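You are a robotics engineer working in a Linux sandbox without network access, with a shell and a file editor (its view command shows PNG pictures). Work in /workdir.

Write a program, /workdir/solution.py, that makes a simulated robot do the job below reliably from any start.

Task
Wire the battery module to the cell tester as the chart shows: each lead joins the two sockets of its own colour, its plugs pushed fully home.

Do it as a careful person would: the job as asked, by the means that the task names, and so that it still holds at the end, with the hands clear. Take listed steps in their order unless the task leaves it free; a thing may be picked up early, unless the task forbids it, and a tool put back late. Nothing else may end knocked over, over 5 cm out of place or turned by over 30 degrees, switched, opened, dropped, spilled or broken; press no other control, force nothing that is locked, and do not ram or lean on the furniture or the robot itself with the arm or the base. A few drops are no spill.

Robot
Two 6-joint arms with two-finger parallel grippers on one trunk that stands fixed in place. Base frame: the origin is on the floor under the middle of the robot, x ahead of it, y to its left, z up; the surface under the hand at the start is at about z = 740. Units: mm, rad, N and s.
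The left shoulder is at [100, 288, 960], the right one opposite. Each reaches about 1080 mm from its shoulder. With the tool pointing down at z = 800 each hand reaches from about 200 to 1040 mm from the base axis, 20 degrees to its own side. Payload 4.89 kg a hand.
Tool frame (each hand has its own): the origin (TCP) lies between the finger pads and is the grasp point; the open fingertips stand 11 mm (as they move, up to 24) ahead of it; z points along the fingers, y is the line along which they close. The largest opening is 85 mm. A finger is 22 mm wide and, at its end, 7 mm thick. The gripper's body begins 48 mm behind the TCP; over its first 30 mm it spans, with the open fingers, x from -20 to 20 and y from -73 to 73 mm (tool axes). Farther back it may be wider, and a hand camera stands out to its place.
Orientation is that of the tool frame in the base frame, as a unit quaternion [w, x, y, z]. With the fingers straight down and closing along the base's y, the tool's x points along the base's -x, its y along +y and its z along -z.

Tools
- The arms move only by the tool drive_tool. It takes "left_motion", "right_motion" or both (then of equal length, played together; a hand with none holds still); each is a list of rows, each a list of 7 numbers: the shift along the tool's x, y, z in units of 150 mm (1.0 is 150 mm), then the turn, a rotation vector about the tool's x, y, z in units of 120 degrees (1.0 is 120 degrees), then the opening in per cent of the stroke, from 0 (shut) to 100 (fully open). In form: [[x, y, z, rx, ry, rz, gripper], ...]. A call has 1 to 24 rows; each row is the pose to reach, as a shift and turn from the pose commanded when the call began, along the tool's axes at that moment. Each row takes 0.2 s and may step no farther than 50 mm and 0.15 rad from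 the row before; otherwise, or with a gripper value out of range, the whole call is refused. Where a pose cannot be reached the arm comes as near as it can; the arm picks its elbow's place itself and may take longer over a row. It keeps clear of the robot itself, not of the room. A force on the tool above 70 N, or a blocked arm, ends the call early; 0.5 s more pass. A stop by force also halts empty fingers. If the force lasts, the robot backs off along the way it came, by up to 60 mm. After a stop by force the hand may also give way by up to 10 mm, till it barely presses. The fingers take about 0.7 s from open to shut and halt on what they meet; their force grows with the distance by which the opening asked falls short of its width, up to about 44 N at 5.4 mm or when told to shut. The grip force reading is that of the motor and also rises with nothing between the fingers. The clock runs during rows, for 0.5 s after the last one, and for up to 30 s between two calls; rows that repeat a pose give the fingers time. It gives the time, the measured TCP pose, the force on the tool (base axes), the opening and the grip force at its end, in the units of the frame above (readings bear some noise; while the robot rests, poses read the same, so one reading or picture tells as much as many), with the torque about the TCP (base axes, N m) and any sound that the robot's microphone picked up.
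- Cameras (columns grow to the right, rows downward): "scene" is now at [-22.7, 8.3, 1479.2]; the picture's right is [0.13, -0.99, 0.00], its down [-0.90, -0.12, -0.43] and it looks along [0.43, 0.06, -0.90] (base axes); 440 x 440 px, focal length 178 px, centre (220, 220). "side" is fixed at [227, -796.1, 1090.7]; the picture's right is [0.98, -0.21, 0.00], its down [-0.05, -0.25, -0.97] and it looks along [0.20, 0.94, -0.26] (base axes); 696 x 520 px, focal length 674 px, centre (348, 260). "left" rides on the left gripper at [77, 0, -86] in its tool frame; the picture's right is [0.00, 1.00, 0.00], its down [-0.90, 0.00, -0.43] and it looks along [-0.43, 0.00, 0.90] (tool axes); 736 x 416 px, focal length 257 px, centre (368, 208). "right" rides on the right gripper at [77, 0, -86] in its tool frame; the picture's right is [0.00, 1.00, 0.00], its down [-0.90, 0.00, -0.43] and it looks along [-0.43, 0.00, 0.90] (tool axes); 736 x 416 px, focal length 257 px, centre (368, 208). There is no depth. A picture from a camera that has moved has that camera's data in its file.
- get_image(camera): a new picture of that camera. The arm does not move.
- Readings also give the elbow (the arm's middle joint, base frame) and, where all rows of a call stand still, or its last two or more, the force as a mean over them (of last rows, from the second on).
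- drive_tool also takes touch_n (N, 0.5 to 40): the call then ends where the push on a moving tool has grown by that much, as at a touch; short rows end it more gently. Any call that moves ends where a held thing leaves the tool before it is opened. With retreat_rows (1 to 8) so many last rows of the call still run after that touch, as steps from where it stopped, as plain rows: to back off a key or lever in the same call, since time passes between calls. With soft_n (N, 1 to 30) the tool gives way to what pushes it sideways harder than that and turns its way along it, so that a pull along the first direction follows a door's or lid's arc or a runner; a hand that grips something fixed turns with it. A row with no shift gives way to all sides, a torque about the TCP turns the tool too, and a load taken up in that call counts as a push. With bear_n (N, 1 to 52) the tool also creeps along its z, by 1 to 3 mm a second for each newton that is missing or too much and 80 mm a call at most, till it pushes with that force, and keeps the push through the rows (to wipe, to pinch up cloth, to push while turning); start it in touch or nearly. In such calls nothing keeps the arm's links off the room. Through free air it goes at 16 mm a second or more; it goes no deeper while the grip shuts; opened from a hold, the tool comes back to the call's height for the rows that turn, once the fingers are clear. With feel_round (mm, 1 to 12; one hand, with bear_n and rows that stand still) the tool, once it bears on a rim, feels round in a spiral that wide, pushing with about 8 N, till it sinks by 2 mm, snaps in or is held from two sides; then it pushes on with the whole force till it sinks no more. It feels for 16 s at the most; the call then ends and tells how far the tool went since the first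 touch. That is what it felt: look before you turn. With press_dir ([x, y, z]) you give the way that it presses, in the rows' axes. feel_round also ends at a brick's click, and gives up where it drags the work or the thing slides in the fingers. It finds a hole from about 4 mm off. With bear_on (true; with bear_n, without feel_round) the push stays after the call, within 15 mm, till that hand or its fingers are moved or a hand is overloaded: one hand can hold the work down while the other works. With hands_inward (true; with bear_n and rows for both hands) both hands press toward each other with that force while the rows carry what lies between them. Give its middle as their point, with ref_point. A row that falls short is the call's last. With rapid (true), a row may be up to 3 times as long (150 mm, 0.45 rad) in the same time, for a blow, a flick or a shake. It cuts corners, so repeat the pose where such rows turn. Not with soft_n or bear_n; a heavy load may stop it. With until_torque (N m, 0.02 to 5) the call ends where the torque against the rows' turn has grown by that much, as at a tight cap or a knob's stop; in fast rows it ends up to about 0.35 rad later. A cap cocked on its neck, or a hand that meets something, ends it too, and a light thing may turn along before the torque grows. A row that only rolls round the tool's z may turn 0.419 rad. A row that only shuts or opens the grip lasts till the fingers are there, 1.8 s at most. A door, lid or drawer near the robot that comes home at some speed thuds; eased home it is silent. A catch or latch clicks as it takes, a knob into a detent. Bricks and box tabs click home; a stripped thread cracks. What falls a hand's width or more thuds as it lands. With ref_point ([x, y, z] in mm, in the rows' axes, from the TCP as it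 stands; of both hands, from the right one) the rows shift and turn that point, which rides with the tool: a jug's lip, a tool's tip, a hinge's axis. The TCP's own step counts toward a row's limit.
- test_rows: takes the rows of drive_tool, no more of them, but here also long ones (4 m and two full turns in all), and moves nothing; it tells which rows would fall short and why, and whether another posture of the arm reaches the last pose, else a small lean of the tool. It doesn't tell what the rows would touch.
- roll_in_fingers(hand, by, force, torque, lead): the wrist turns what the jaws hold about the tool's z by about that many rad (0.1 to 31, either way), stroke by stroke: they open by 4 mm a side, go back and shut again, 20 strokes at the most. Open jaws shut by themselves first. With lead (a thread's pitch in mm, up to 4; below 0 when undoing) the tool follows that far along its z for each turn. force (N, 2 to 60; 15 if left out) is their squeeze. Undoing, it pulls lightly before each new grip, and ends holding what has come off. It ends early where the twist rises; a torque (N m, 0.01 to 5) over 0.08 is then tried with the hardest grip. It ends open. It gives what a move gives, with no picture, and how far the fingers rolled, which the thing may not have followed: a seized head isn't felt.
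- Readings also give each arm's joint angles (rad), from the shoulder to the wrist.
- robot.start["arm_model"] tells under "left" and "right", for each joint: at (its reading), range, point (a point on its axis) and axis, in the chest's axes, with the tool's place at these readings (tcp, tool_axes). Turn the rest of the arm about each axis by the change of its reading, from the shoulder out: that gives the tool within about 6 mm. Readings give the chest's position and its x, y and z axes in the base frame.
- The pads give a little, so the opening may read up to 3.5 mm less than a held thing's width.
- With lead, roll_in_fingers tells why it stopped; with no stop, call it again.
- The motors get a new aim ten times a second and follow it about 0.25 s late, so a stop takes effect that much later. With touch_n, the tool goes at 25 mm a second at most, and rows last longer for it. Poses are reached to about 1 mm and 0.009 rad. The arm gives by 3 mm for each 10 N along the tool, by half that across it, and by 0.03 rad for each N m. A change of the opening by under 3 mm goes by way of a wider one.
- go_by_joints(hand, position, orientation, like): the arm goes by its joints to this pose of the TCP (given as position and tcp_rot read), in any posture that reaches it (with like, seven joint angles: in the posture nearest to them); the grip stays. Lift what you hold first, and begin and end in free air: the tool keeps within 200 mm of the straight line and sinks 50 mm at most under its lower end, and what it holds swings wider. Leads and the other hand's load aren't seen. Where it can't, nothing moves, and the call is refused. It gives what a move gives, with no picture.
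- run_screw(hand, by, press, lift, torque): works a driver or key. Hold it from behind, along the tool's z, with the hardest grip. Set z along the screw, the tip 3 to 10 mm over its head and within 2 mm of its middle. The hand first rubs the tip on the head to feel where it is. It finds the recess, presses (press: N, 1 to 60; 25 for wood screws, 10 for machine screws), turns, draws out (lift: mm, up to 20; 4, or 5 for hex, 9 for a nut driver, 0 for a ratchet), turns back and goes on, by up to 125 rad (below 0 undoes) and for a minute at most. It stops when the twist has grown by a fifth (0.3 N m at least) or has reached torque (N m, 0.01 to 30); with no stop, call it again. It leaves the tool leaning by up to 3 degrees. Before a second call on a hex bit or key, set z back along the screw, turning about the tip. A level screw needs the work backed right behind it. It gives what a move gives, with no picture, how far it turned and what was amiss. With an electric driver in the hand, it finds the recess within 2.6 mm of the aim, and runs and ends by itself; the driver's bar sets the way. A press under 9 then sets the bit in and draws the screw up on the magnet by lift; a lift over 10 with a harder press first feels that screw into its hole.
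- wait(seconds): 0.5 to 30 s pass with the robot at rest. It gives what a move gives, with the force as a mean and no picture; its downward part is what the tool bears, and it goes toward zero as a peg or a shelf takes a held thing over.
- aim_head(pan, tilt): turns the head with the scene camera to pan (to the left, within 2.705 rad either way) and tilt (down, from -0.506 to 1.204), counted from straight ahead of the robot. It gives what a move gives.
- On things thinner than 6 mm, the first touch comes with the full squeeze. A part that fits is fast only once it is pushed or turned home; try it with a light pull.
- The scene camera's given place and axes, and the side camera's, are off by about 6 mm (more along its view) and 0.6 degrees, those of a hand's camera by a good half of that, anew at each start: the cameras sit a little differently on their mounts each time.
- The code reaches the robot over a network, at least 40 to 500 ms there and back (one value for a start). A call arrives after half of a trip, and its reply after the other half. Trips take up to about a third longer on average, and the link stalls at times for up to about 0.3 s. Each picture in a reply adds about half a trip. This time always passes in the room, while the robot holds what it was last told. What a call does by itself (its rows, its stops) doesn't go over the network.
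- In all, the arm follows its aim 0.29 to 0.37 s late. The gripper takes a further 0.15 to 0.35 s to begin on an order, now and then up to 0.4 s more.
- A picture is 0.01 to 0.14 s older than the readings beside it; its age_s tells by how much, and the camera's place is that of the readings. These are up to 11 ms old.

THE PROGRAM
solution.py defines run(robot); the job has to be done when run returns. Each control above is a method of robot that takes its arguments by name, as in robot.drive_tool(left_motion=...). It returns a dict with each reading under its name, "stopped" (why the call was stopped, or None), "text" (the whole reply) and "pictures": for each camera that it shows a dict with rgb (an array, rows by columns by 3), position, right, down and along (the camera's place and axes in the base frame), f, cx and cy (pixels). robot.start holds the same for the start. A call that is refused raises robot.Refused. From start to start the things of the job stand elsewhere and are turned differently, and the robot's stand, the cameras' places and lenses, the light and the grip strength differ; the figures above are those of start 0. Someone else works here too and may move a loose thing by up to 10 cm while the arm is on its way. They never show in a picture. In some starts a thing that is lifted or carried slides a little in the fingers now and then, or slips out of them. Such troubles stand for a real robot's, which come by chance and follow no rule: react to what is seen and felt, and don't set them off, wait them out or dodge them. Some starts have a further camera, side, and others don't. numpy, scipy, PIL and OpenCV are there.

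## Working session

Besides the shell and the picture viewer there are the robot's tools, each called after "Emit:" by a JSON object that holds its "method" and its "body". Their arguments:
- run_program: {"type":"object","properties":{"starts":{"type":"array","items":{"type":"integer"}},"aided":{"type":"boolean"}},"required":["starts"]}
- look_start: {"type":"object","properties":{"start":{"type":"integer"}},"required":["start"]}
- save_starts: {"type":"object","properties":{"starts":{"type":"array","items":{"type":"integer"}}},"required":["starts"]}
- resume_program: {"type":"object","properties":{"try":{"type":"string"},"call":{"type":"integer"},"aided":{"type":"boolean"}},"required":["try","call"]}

Start 0 reads:
time_s: 0.0
left_position: [534.4, 424.4, 1078.7]
left_tcp_rot: [0.0, 0.0, 1.0, 0.0]
left_force: [-0.2, -0.1, 0.1]
left_ft_torque: [-0.02, 0.03, 0.0]
left_finger_gap: 85.2
left_finger_force: 0.0
left_joint angles: [-0.295, -0.075, 0.0, 1.806, 1.733, 1.571, -0.295]
left_elbow: [34.2, 405.9, 1384.7]
right_position: [585.3, -141.8, 1090.0]
right_tcp_rot: [0.0, 0.0, 1.0, 0.0]
right_force: [0.4, -0.8, 0.5]
right_ft_torque: [-0.02, 0.02, 0.01]
right_finger_gap: 85.4
right_finger_force: 0.2
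right_joint angles: [0.26, 0.211, 0.0, 1.47, 1.682, 1.571, 0.26]
right_elbow: [145.4, -391.3, 1375.5]
chest position: [0.1, -0.1, 960.0]
chest axes: [[1.0, 0.0, 0.0], [0.0, 1.0, 0.0], [0.0, 0.0, 1.0]]
head pan, tilt: [0.129, 1.126]
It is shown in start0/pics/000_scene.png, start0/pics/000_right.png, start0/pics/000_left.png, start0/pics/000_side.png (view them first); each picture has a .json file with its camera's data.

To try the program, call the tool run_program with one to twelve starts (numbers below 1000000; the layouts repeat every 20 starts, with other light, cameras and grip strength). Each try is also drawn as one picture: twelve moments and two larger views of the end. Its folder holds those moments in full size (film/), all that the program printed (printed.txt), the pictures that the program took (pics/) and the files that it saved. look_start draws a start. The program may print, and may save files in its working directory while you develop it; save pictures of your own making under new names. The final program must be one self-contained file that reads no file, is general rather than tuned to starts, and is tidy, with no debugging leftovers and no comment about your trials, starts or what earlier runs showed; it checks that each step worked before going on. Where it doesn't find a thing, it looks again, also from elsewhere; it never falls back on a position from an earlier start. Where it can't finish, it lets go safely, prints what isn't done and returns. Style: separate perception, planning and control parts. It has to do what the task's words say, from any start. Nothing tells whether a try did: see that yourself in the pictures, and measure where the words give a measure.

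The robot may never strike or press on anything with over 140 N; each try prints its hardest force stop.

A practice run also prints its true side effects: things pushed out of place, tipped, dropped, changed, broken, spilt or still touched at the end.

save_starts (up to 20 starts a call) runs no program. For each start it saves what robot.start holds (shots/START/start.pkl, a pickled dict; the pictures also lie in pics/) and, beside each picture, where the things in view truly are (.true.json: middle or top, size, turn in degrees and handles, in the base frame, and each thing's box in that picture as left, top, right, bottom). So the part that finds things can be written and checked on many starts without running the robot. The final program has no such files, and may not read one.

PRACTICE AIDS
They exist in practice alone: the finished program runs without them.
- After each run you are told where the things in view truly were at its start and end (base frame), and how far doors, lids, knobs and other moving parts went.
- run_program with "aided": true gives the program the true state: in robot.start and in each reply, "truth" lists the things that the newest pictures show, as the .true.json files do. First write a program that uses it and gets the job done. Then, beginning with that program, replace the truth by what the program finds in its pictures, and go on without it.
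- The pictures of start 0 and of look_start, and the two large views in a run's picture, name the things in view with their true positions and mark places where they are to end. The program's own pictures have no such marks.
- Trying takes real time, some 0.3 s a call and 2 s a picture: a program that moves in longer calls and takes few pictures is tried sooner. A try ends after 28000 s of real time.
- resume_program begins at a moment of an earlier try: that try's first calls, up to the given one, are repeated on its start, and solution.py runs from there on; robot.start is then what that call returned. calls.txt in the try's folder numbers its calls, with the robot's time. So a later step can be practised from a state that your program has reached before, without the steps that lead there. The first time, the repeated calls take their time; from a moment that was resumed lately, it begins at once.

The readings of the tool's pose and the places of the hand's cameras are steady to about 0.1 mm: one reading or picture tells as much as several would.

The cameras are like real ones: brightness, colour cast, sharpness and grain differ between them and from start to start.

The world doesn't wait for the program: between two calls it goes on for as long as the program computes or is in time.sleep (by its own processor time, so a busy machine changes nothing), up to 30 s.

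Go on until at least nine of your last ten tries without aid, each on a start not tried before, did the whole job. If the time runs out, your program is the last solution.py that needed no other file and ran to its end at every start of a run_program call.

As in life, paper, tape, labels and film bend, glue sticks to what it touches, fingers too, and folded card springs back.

```bash
cd /workdir; ls -laR . | head -50; cat start0/pics/*.json; nproc; free -g; python3 -V
```

```text
.:
total 16
drwxr-xr-x  4 agent agent 4096 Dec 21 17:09 .
drwxr-xr-x 22 root  root  4096 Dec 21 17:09 ..
drwxr-xr-x  2 agent agent 4096 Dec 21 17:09 pics
drwxr-xr-x  3 agent agent 4096 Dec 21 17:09 start0

./pics:
total 8
drwxr-xr-x 2 agent agent 4096 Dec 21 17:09 .
drwxr-xr-x 4 agent agent 4096 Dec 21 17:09 ..

./start0:
total 12
drwxr-xr-x 3 agent agent 4096 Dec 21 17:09 .
drwxr-xr-x 4 agent agent 4096 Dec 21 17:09 ..
drwxr-xr-x 2 agent agent 4096 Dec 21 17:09 pics

./start0/pics:
total 1636
drwxr-xr-x 2 agent agent   4096 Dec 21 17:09 .
drwxr-xr-x 3 agent agent   4096 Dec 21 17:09 ..
-rw-r--r-- 1 agent agent    195 Jan  1  1970 000_left.json
-rw-r--r-- 1 agent agent 430014 Jan  1  1970 000_left.png
-rw-r--r-- 1 agent agent    193 Jan  1  1970 000_right.json
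-rw-r--r-- 1 agent agent 415600 Jan  1  1970 000_right.png
-rw-r--r-- 1 agent agent    194 Jan  1  1970 000_scene.json
-rw-r--r-- 1 agent agent 278454 Jan  1  1970 000_scene.png
-rw-r--r-- 1 agent agent    196 Jan  1  1970 000_side.json
-rw-r--r-- 1 agent agent 520738 Jan  1  1970 000_side.png
{"position": [457.8, 424.8, 1164.2], "right": [-0.0001, 1.0, -0.0017], "down": [0.9026, 0.0007, 0.4304], "along": [0.4304, -0.0014, -0.9026], "f": 257.0, "cx": 368.0, "cy": 208.0, "age_s": 0.028}{"position": [508.0, -142.2, 1175.9], "right": [-0.0, 1.0, -0.0017], "down": [0.9026, 0.0008, 0.4305], "along": [0.4305, -0.0016, -0.9026], "f": 257.0, "cx": 368.0, "cy": 208.0, "age_s": 0.028}{"position": [-22.7, 8.3, 1479.2], "right": [0.1293, -0.9916, 0.0], "down": [-0.8952, -0.1167, -0.4301], "along": [0.4265, 0.0556, -0.9028], "f": 177.7, "cx": 220.0, "cy": 220.0, "age_s": 0.047}{"position": [227.0, -796.1, 1090.7], "right": [0.9781, -0.2081, 0.0], "down": [-0.0542, -0.2546, -0.9655], "along": [0.2009, 0.9444, -0.2603], "f": 673.8, "cx": 348.0, "cy": 260.0, "age_s": 0.11}2
               total        used        free      shared  buff/cache   available
Mem:               3           0           3           0           0           3
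Swap:              0           0           0
Python 3.13.15
```

View /workdir/start0/pics/000_scene.png

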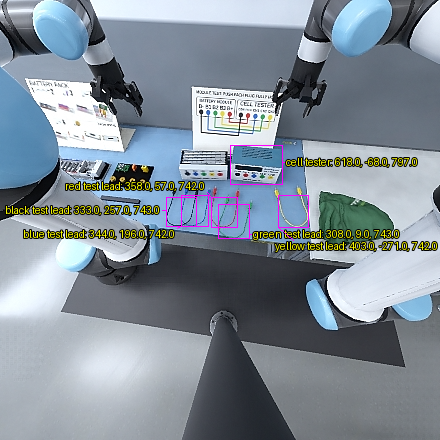

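View /workdir/start0/pics/000_right.png

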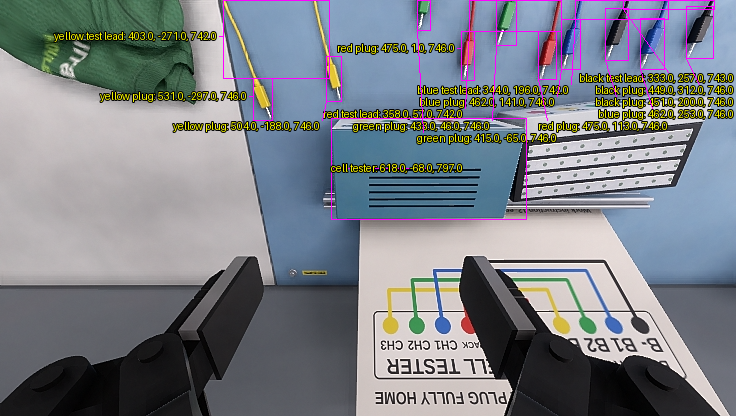

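View /workdir/start0/pics/000_left.png

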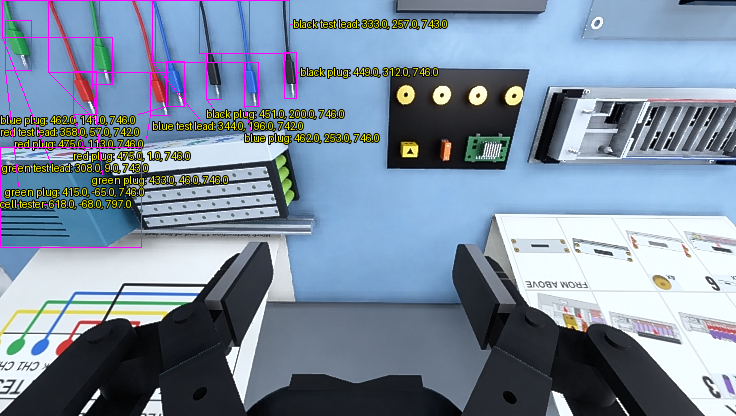

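View /workdir/start0/pics/000_side.png

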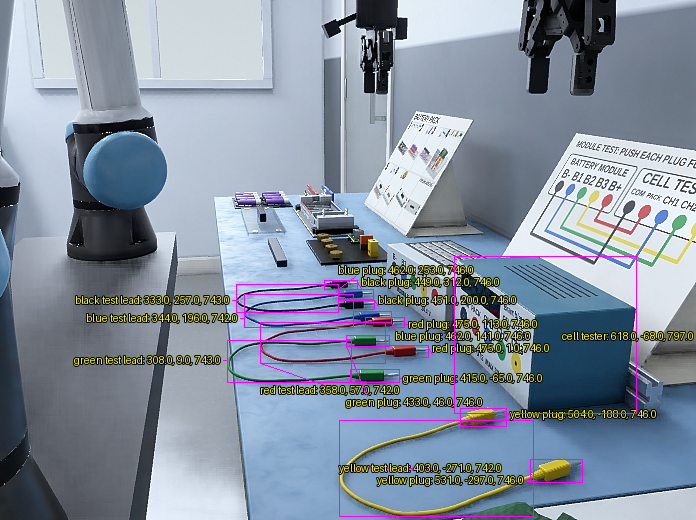

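Emit:
{"method": "save_starts", "body": {"starts": [0,1,2,3,4,5,6,7,8,9,10,11,12,13,14,15,16,17,18,19]}}

```text
shots/0: start.pkl, pics/000_scene.true.json, pics/000_right.true.json, pics/000_left.true.json, pics/000_side.true.json
shots/1: start.pkl, pics/000_scene.true.json, pics/000_right.true.json, pics/000_left.true.json, pics/000_side.true.json
shots/2: start.pkl, pics/000_scene.true.json, pics/000_right.true.json, pics/000_left.true.json, pics/000_side.true.json
shots/3: start.pkl, pics/000_scene.true.json, pics/000_right.true.json, pics/000_left.true.json, pics/000_side.true.json
shots/4: start.pkl, pics/000_scene.true.json, pics/000_right.true.json, pics/000_left.true.json, pics/000_side.true.json
shots/5: start.pkl, pics/000_scene.true.json, pics/000_right.true.json, pics/000_left.true.json, pics/000_side.true.json
shots/6: start.pkl, pics/000_scene.true.json, pics/000_right.true.json, pics/000_left.true.json, pics/000_side.true.json
shots/7: start.pkl, pics/000_scene.true.json, pics/000_right.true.json, pics/000_left.true.json, pics/000_side.true.json
shots/8: start.pkl, pics/000_scene.true.json, pics/000_right.true.json, pics/000_left.true.json, pics/000_side.true.json
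shots/9: start.pkl, pics/000_scene.true.json, pics/000_right.true.json, pics/000_left.true.json, pics/000_side.true.json
shots/10: start.pkl, pics/000_scene.true.json, pics/000_right.true.json, pics/000_left.true.json, pics/000_side.true.json
shots/11: start.pkl, pics/000_scene.true.json, pics/000_right.true.json, pics/000_left.true.json, pics/000_side.true.json
shots/12: start.pkl, pics/000_scene.true.json, pics/000_right.true.json, pics/000_left.true.json, pics/000_side.true.json
shots/13: start.pkl, pics/000_scene.true.json, pics/000_right.true.json, pics/000_left.true.json, pics/000_side.true.json
shots/14: start.pkl, pics/000_scene.true.json, pics/000_right.true.json, pics/000_left.true.json, pics/000_side.true.json
shots/15: start.pkl, pics/000_scene.true.json, pics/000_right.true.json, pics/000_left.true.json, pics/000_side.true.json
shots/16: start.pkl, pics/000_scene.true.json, pics/000_right.true.json, pics/000_left.true.json, pics/000_side.true.json
shots/17: start.pkl, pics/000_scene.true.json, pics/000_right.true.json, pics/000_left.true.json, pics/000_side.true.json
shots/18: start.pkl, pics/000_scene.true.json, pics/000_right.true.json, pics/000_left.true.json, pics/000_side.true.json
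shots/19: start.pkl, pics/000_scene.true.json, pics/000_right.true.json, pics/000_left.true.json, pics/000_side.true.json
```

```bash
cd /workdir; ls -R shots/0; python3 -c "
import pickle, json
s=pickle.load(open('shots/0/start.pkl','rb'))
for k,v in s.items():
    if k=='pictures':
        for c,p in v.items(): print(c,{a:(b if a!='rgb' else b.shape) for a,b in p.items()})
    else: print(k, repr(v))
"; for c in scene right left side; do echo; echo $c; cat shots/0/pics/000_$c.true.json; done; pip list 2>/dev/null
```

```text
shots/0:
pics
start.pkl

shots/0/pics:
000_left.json
000_left.png
000_left.true.json
000_right.json
000_right.png
000_right.true.json
000_scene.json
000_scene.png
000_scene.true.json
000_side.json
000_side.png
000_side.true.json
stopped None
text 'time_s: 0.0\nleft_position: [534.4, 424.4, 1078.7]\nleft_tcp_rot: [0.0, 0.0, 1.0, 0.0]\nleft_force: [-0.2, -0.1, 0.1]\nleft_ft_torque: [-0.02, 0.03, 0.0]\nleft_finger_gap: 85.2\nleft_finger_force: 0.0\nleft_joint angles: [-0.295, -0.075, 0.0, 1.806, 1.733, 1.571, -0.295]\nleft_elbow: [34.2, 405.9, 1384.7]\nright_position: [585.3, -141.8, 1090.0]\nright_tcp_rot: [0.0, 0.0, 1.0, 0.0]\nright_force: [0.4, -0.8, 0.5]\nright_ft_torque: [-0.02, 0.02, 0.01]\nright_finger_gap: 85.4\nright_finger_force: 0.2\nright_joint angles: [0.26, 0.211, 0.0, 1.47, 1.682, 1.571, 0.26]\nright_elbow: [145.4, -391.3, 1375.5]\nchest position: [0.1, -0.1, 960.0]\nchest axes: [[1.0, 0.0, 0.0], [0.0, 1.0, 0.0], [0.0, 0.0, 1.0]]\nhead pan, tilt: [0.129, 1.126]'
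time_s 0.0
left_position [534.4, 424.4, 1078.7]
left_tcp_rot [0.0, 0.0, 1.0, 0.0]
left_force [-0.2, -0.1, 0.1]
left_ft_torque [-0.02, 0.03, 0.0]
left_finger_gap 85.2
left_finger_force 0.0
left_joint angles [-0.295, -0.075, 0.0, 1.806, 1.733, 1.571, -0.295]
left_elbow [34.2, 405.9, 1384.7]
right_position [585.3, -141.8, 1090.0]
right_tcp_rot [0.0, 0.0, 1.0, 0.0]
right_force [0.4, -0.8, 0.5]
right_ft_torque [-0.02, 0.02, 0.01]
right_finger_gap 85.4
right_finger_force 0.2
right_joint angles [0.26, 0.211, 0.0, 1.47, 1.682, 1.571, 0.26]
right_elbow [145.4, -391.3, 1375.5]
chest position [0.1, -0.1, 960.0]
chest axes [[1.0, 0.0, 0.0], [0.0, 1.0, 0.0], [0.0, 0.0, 1.0]]
head pan, tilt [0.129, 1.126]
scene {'position': array([ -22.7,    8.3, 1479.2]), 'right': array([ 0.1293, -0.9916,  0.    ]), 'down': array([-0.8952, -0.1167, -0.4301]), 'along': array([ 0.4265,  0.0556, -0.9028]), 'f': 177.7, 'cx': 220.0, 'cy': 220.0, 'age_s': 0.047, 'rgb': (440, 440, 3)}
right {'position': array([ 508. , -142.2, 1175.9]), 'right': array([-0.    ,  1.    , -0.0017]), 'down': array([9.026e-01, 8.000e-04, 4.305e-01]), 'along': array([ 0.4305, -0.0016, -0.9026]), 'f': 257.0, 'cx': 368.0, 'cy': 208.0, 'age_s': 0.028, 'rgb': (416, 736, 3)}
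left {'position': array([ 457.8,  424.8, 1164.2]), 'right': array([-1.0e-04,  1.0e+00, -1.7e-03]), 'down': array([9.026e-01, 7.000e-04, 4.304e-01]), 'along': array([ 0.4304, -0.0014, -0.9026]), 'f': 257.0, 'cx': 368.0, 'cy': 208.0, 'age_s': 0.028, 'rgb': (416, 736, 3)}
side {'position': array([ 227. , -796.1, 1090.7]), 'right': array([ 0.9781, -0.2081,  0.    ]), 'down': array([-0.0542, -0.2546, -0.9655]), 'along': array([ 0.2009,  0.9444, -0.2603]), 'f': 673.8, 'cx': 348.0, 'cy': 260.0, 'age_s': 0.11, 'rgb': (520, 696, 3)}
arm_model {'left': {'at': [-0.29566, -0.07453, 0.0, 1.80676, 1.73241, 1.5708, -0.29566], 'range': [[-2.96706, 2.96706], [-1.65806, 1.95477], [0.0, 0.0], [0.03491, 2.86234], [-1.15192, 4.76475], [-2.96706, 2.96706], [-3.05433, 3.05433]], 'point': [[60.0, 420.0, 0.0], [100.2, 288.0, 0.0], [100.2, 288.0, 0.0], [31.8, 404.1, 423.8], [401.9, 516.8, 360.7], [438.9, 395.3, 360.7], [534.6, 424.4, 260.7]], 'axis': [[0.0, 0.0, -1.0], [-0.2913, 0.9566, 0.0], [0.0, 0.0, 0.0], [-0.2913, 0.9566, 0.0], [0.2913, -0.9566, 0.0], [0.9566, 0.2913, 0.0], [0.0, 0.0001, 1.0]], 'slides': [False, False, False, False, False, False, False], 'tcp': [534.6, 424.4, 118.7], 'tool_axes': [[-1.0, 0.0, 0.0], [0.0, 1.0, -0.0001], [0.0, -0.0001, -1.0]]}, 'right': {'at': [0.2597, 0.21188, 0.0, 1.46992, 1.6818, 1.5708, 0.2597], 'range': [[-2.96706, 2.96706], [-1.65806, 1.95477], [0.0, 0.0], [0.03491, 2.86234], [-1.15192, 4.76475], [-2.96706, 2.96706], [-3.05433, 3.05433]], 'point': [[60.0, -420.0, 0.0], [24.6, -286.6, 0.0], [24.6, -286.6, 0.0], [144.6, -390.3, 415.5], [521.1, -290.2, 372.1], [488.5, -167.5, 372.1], [585.2, -141.8, 272.1]], 'axis': [[0.0, 0.0, 1.0], [-0.2568, 0.9665, 0.0], [0.0, 0.0, 0.0], [-0.2568, 0.9665, 0.0], [0.2568, -0.9665, 0.0], [-0.9665, -0.2568, 0.0], [0.0, 0.0,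 -1.0]], 'slides': [False, False, False, False, False, False, False], 'tcp': [585.2, -141.8, 130.0], 'tool_axes': [[-1.0, 0.0, 0.0], [0.0, 1.0, 0.0], [0.0, 0.0, -1.0]]}}

scene
{"time_s": 0.0, "things": [{"name": "black test lead", "centre": [333.0, 257.0, 743.0], "corners": [[281.0, 301.0, 742.0], [285.0, 216.0, 745.0], [424.0, 201.0, 746.0], [422.0, 311.0, 746.0]], "top_z": 746.0, "box": [166, 197, 196, 226]}, {"name": "black plug", "centre": [449.0, 312.0, 746.0], "size": [12.0, 12.0, 59.0], "yaw": -89.0, "tilt": 90, "foot_top_z": [740.0, 752.0]}, {"name": "black plug", "centre": [451.0, 200.0, 746.0], "size": [12.0, 12.0, 59.0], "yaw": -92.0, "tilt": 90, "foot_top_z": [740.0, 752.0]}, {"name": "blue test lead", "centre": [344.0, 196.0, 742.0], "corners": [[292.0, 235.0, 742.0], [298.0, 150.0, 742.0], [435.0, 141.0, 746.0], [434.0, 253.0, 746.0]], "top_z": 746.0, "box": [181, 195, 208, 226]}, {"name": "blue plug", "centre": [462.0, 253.0, 746.0], "size": [12.0, 12.0, 59.0], "yaw": -90.0, "tilt": 90, "foot_top_z": [740.0, 752.0]}, {"name": "blue plug", "centre": [462.0, 141.0, 746.0], "size": [12.0, 12.0, 59.0], "yaw": -90.0, "tilt": 90, "foot_top_z": [740.0, 752.0]}, {"name": "red test lead", "centre": [358.0, 57.0, 742.0], "corners": [[301.0, 89.0, 742.0], [305.0, 17.0, 742.0], [448.0, 1.0, 746.0], [448.0, 113.0, 746.0]], "top_z": 746.0, "box": [211, 197, 237, 227]}, {"name": "red plug", "centre": [475.0, 113.0, 746.0], "size": [12.0, 12.0, 59.0], "yaw": -90.0, "tilt": 90, "foot_top_z": [740.0, 752.0]}, {"name": "red plug", "centre": [475.0, 1.0, 746.0], "size": [12.0, 12.0, 59.0], "yaw": -90.0, "tilt": 90, "foot_top_z": [740.0, 752.0]}, {"name": "green test lead", "centre": [308.0, 9.0, 743.0], "corners": [[253.0, -25.0, 742.0], [388.0, -61.0, 746.0], [406.0, 50.0,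 746.0], [266.0, 60.0, 745.0]], "top_z": 746.0, "box": [218, 204, 249, 238]}, {"name": "green plug", "centre": [433.0, 46.0, 746.0], "size": [12.0, 12.0, 59.0], "yaw": -99.0, "tilt": 90, "foot_top_z": [740.0, 752.0]}, {"name": "green plug", "centre": [415.0, -65.0, 746.0], "size": [12.0, 12.0, 59.0], "yaw": -99.0, "tilt": 90, "foot_top_z": [740.0, 752.0]}, {"name": "yellow test lead", "centre": [403.0, -271.0, 742.0], "corners": [[339.0, -253.0, 742.0], [370.0, -325.0, 742.0], [504.0, -303.0, 746.0], [477.0, -195.0, 746.0]], "top_z": 746.0, "box": [278, 195, 308, 227]}, {"name": "yellow plug", "centre": [504.0, -188.0, 746.0], "size": [12.0, 12.0, 59.0], "yaw": -76.0, "tilt": 90, "foot_top_z": [740.0, 752.0]}, {"name": "yellow plug", "centre": [531.0, -297.0, 746.0], "size": [12.0, 12.0, 59.0], "yaw": -76.0, "tilt": 90, "foot_top_z": [740.0, 752.0]}, {"name": "cell tester", "centre": [618.0, -68.0, 797.0], "size": [230.0, 120.0, 115.0], "yaw": -90.0, "tilt": 0, "foot_top_z": [740.0, 855.0], "box": [230, 145, 282, 184]}]}
right
{"time_s": 0.0, "things": [{"name": "black test lead", "centre": [333.0, 257.0, 743.0], "corners": [[281.0, 301.0, 742.0], [285.0, 216.0, 745.0], [424.0, 201.0, 746.0], [422.0, 311.0, 746.0]], "top_z": 746.0, "box": [623, 0, 714, 9]}, {"name": "black plug", "centre": [449.0, 312.0, 746.0], "size": [12.0, 12.0, 59.0], "yaw": -89.0, "tilt": 90, "foot_top_z": [740.0, 752.0], "box": [686, 6, 713, 58]}, {"name": "black plug", "centre": [451.0, 200.0, 746.0], "size": [12.0, 12.0, 59.0], "yaw": -92.0, "tilt": 90, "foot_top_z": [740.0, 752.0], "box": [605, 8, 628, 60]}, {"name": "blue test lead", "centre": [344.0, 196.0, 742.0], "corners": [[292.0, 235.0, 742.0], [298.0, 150.0, 742.0], [435.0, 141.0, 746.0], [434.0, 253.0, 746.0]], "top_z": 746.0, "box": [575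, 0, 668, 19]}, {"name": "blue plug", "centre": [462.0, 253.0, 746.0], "size": [12.0, 12.0, 59.0], "yaw": -90.0, "tilt": 90, "foot_top_z": [740.0, 752.0], "box": [640, 18, 664, 69]}, {"name": "blue plug", "centre": [462.0, 141.0, 746.0], "size": [12.0, 12.0, 59.0], "yaw": -90.0, "tilt": 90, "foot_top_z": [740.0, 752.0], "box": [561, 19, 580, 69]}, {"name": "red test lead", "centre": [358.0, 57.0, 742.0], "corners": [[301.0, 89.0, 742.0], [305.0, 17.0, 742.0], [448.0, 1.0, 746.0], [448.0, 113.0, 746.0]], "top_z": 746.0, "box": [469, 0, 561, 31]}, {"name": "red plug", "centre": [475.0, 113.0, 746.0], "size": [12.0, 12.0, 59.0], "yaw": -90.0, "tilt": 90, "foot_top_z": [740.0, 752.0], "box": [538, 31, 556, 79]}, {"name": "red plug", "centre": [475.0, 1.0, 746.0], "size": [12.0, 12.0, 59.0], "yaw": -90.0, "tilt": 90, "foot_top_z": [740.0, 752.0], "box": [461, 31, 474, 80]}, {"name": "green test lead", "centre": [308.0, 9.0, 743.0], "corners": [[253.0, -25.0, 742.0], [388.0, -61.0, 746.0], [406.0, 50.0, 746.0], [266.0, 60.0, 745.0]], "top_z": 746.0}, {"name": "green plug", "centre": [433.0, 46.0, 746.0], "size": [12.0, 12.0, 59.0], "yaw": -99.0, "tilt": 90, "foot_top_z": [740.0, 752.0], "box": [496, 0, 516, 45]}, {"name": "green plug", "centre": [415.0, -65.0, 746.0], "size": [12.0, 12.0, 59.0], "yaw": -99.0, "tilt": 90, "foot_top_z": [740.0, 752.0], "box": [417, 0, 430, 30]}, {"name": "yellow test lead", "centre": [403.0, -271.0, 742.0], "corners": [[339.0, -253.0, 742.0], [370.0, -325.0, 742.0], [504.0, -303.0, 746.0], [477.0, -195.0, 746.0]], "top_z": 746.0, "box": [223, 0, 329, 78]}, {"name": "yellow plug", "centre": [504.0, -188.0, 746.0], "size": [12.0, 12.0, 59.0], "yaw": -76.0, "tilt": 90, "foot_top_z": [740.0, 752.0], "box": [326, 56, 341, 101]}, {"name": "yellow plug",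 "centre": [531.0, -297.0, 746.0], "size": [12.0, 12.0, 59.0], "yaw": -76.0, "tilt": 90, "foot_top_z": [740.0, 752.0], "box": [253, 78, 272, 120]}, {"name": "cell tester", "centre": [618.0, -68.0, 797.0], "size": [230.0, 120.0, 115.0], "yaw": -90.0, "tilt": 0, "foot_top_z": [740.0, 855.0], "box": [331, 118, 526, 219]}]}
left
{"time_s": 0.0, "things": [{"name": "black test lead", "centre": [333.0, 257.0, 743.0], "corners": [[281.0, 301.0, 742.0], [285.0, 216.0, 745.0], [424.0, 201.0, 746.0], [422.0, 311.0, 746.0]], "top_z": 746.0, "box": [199, 0, 289, 53]}, {"name": "black plug", "centre": [449.0, 312.0, 746.0], "size": [12.0, 12.0, 59.0], "yaw": -89.0, "tilt": 90, "foot_top_z": [740.0, 752.0], "box": [284, 52, 296, 98]}, {"name": "black plug", "centre": [451.0, 200.0, 746.0], "size": [12.0, 12.0, 59.0], "yaw": -92.0, "tilt": 90, "foot_top_z": [740.0, 752.0], "box": [206, 53, 221, 99]}, {"name": "blue test lead", "centre": [344.0, 196.0, 742.0], "corners": [[292.0, 235.0, 742.0], [298.0, 150.0, 742.0], [435.0, 141.0, 746.0], [434.0, 253.0, 746.0]], "top_z": 746.0, "box": [152, 0, 249, 62]}, {"name": "blue plug", "centre": [462.0, 253.0, 746.0], "size": [12.0, 12.0, 59.0], "yaw": -90.0, "tilt": 90, "foot_top_z": [740.0, 752.0], "box": [244, 62, 258, 106]}, {"name": "blue plug", "centre": [462.0, 141.0, 746.0], "size": [12.0, 12.0, 59.0], "yaw": -90.0, "tilt": 90, "foot_top_z": [740.0, 752.0], "box": [166, 61, 184, 106]}, {"name": "red test lead", "centre": [358.0, 57.0, 742.0], "corners": [[301.0, 89.0, 742.0], [305.0, 17.0, 742.0], [448.0, 1.0, 746.0], [448.0, 113.0, 746.0]], "top_z": 746.0, "box": [48, 0, 155, 72]}, {"name": "red plug", "centre": [475.0, 113.0, 746.0], "size": [12.0, 12.0, 59.0], "yaw": -90.0, "tilt": 90, "foot_top_z": [740.0, 752.0], "box": [150, 72, 169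, 115]}, {"name": "red plug", "centre": [475.0, 1.0, 746.0], "size": [12.0, 12.0, 59.0], "yaw": -90.0, "tilt": 90, "foot_top_z": [740.0, 752.0], "box": [73, 71, 96, 114]}, {"name": "green test lead", "centre": [308.0, 9.0, 743.0], "corners": [[253.0, -25.0, 742.0], [388.0, -61.0, 746.0], [406.0, 50.0, 746.0], [266.0, 60.0, 745.0]], "top_z": 746.0, "box": [2, 0, 99, 37]}, {"name": "green plug", "centre": [433.0, 46.0, 746.0], "size": [12.0, 12.0, 59.0], "yaw": -99.0, "tilt": 90, "foot_top_z": [740.0, 752.0], "box": [92, 37, 112, 84]}, {"name": "green plug", "centre": [415.0, -65.0, 746.0], "size": [12.0, 12.0, 59.0], "yaw": -99.0, "tilt": 90, "foot_top_z": [740.0, 752.0], "box": [5, 20, 31, 70]}, {"name": "yellow test lead", "centre": [403.0, -271.0, 742.0], "corners": [[339.0, -253.0, 742.0], [370.0, -325.0, 742.0], [504.0, -303.0, 746.0], [477.0, -195.0, 746.0]], "top_z": 746.0}, {"name": "yellow plug", "centre": [504.0, -188.0, 746.0], "size": [12.0, 12.0, 59.0], "yaw": -76.0, "tilt": 90, "foot_top_z": [740.0, 752.0]}, {"name": "yellow plug", "centre": [531.0, -297.0, 746.0], "size": [12.0, 12.0, 59.0], "yaw": -76.0, "tilt": 90, "foot_top_z": [740.0, 752.0]}, {"name": "cell tester", "centre": [618.0, -68.0, 797.0], "size": [230.0, 120.0, 115.0], "yaw": -90.0, "tilt": 0, "foot_top_z": [740.0, 855.0], "box": [0, 147, 141, 247]}]}
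side
{"time_s": 0.0, "things": [{"name": "black test lead", "centre": [333.0, 257.0, 743.0], "corners": [[281.0, 301.0, 742.0], [285.0, 216.0, 745.0], [424.0, 201.0, 746.0], [422.0, 311.0, 746.0]], "top_z": 746.0, "box": [236, 284, 338, 312]}, {"name": "black plug", "centre": [449.0, 312.0, 746.0], "size": [12.0, 12.0, 59.0], "yaw": -89.0, "tilt": 90, "foot_top_z": [740.0, 752.0], "box": [324, 280, 357, 289]}, {"name": "black plug", "centre": [451.0, 200.0, 746.0], "size": [12.0, 12.0, 59.0], "yaw": -92.0, "tilt": 90, "foot_top_z": [740.0, 752.0], "box": [338, 300, 374, 309]}, {"name": "blue test lead", "centre": [344.0, 196.0, 742.0], "corners": [[292.0, 235.0, 742.0], [298.0, 150.0, 742.0], [435.0, 141.0, 746.0], [434.0, 253.0, 746.0]], "top_z": 746.0, "box": [244, 294, 353, 327]}, {"name": "blue plug", "centre": [462.0, 253.0, 746.0], "size": [12.0, 12.0, 59.0], "yaw": -90.0, "tilt": 90, "foot_top_z": [740.0, 752.0], "box": [338, 289, 373, 299]}, {"name": "blue plug", "centre": [462.0, 141.0, 746.0], "size": [12.0, 12.0, 59.0], "yaw": -90.0, "tilt": 90, "foot_top_z": [740.0, 752.0], "box": [353, 311, 391, 322]}, {"name": "red test lead", "centre": [358.0, 57.0, 742.0], "corners": [[301.0, 89.0, 742.0], [305.0, 17.0, 742.0], [448.0, 1.0, 746.0], [448.0, 113.0, 746.0]], "top_z": 746.0, "box": [260, 322, 385, 363]}, {"name": "red plug", "centre": [475.0, 113.0, 746.0], "size": [12.0, 12.0, 59.0], "yaw": -90.0, "tilt": 90, "foot_top_z": [740.0, 752.0], "box": [365, 317, 404, 327]}, {"name": "red plug", "centre": [475.0, 1.0, 746.0], "size": [12.0, 12.0, 59.0], "yaw": -90.0, "tilt": 90, "foot_top_z": [740.0, 752.0], "box": [385, 345, 428, 357]}, {"name": "green test lead", "centre": [308.0, 9.0, 743.0], "corners": [[253.0, -25.0, 742.0], [388.0, -61.0, 746.0], [406.0, 50.0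, 746.0], [266.0, 60.0, 745.0]], "top_z": 746.0, "box": [227, 340, 351, 382]}, {"name": "green plug", "centre": [433.0, 46.0, 746.0], "size": [12.0, 12.0, 59.0], "yaw": -99.0, "tilt": 90, "foot_top_z": [740.0, 752.0], "box": [346, 335, 389, 346]}, {"name": "green plug", "centre": [415.0, -65.0, 746.0], "size": [12.0, 12.0, 59.0], "yaw": -99.0, "tilt": 90, "foot_top_z": [740.0, 752.0], "box": [350, 369, 399, 382]}, {"name": "yellow test lead", "centre": [403.0, -271.0, 742.0], "corners": [[339.0, -253.0, 742.0], [370.0, -325.0, 742.0], [504.0, -303.0, 746.0], [477.0, -195.0, 746.0]], "top_z": 746.0, "box": [339, 420, 533, 516]}, {"name": "yellow plug", "centre": [504.0, -188.0, 746.0], "size": [12.0, 12.0, 59.0], "yaw": -76.0, "tilt": 90, "foot_top_z": [740.0, 752.0], "box": [460, 408, 506, 426]}, {"name": "yellow plug", "centre": [531.0, -297.0, 746.0], "size": [12.0, 12.0, 59.0], "yaw": -76.0, "tilt": 90, "foot_top_z": [740.0, 752.0], "box": [530, 459, 582, 482]}, {"name": "cell tester", "centre": [618.0, -68.0, 797.0], "size": [230.0, 120.0, 115.0], "yaw": -90.0, "tilt": 0, "foot_top_z": [740.0, 855.0], "box": [454, 256, 636, 413]}]}
```

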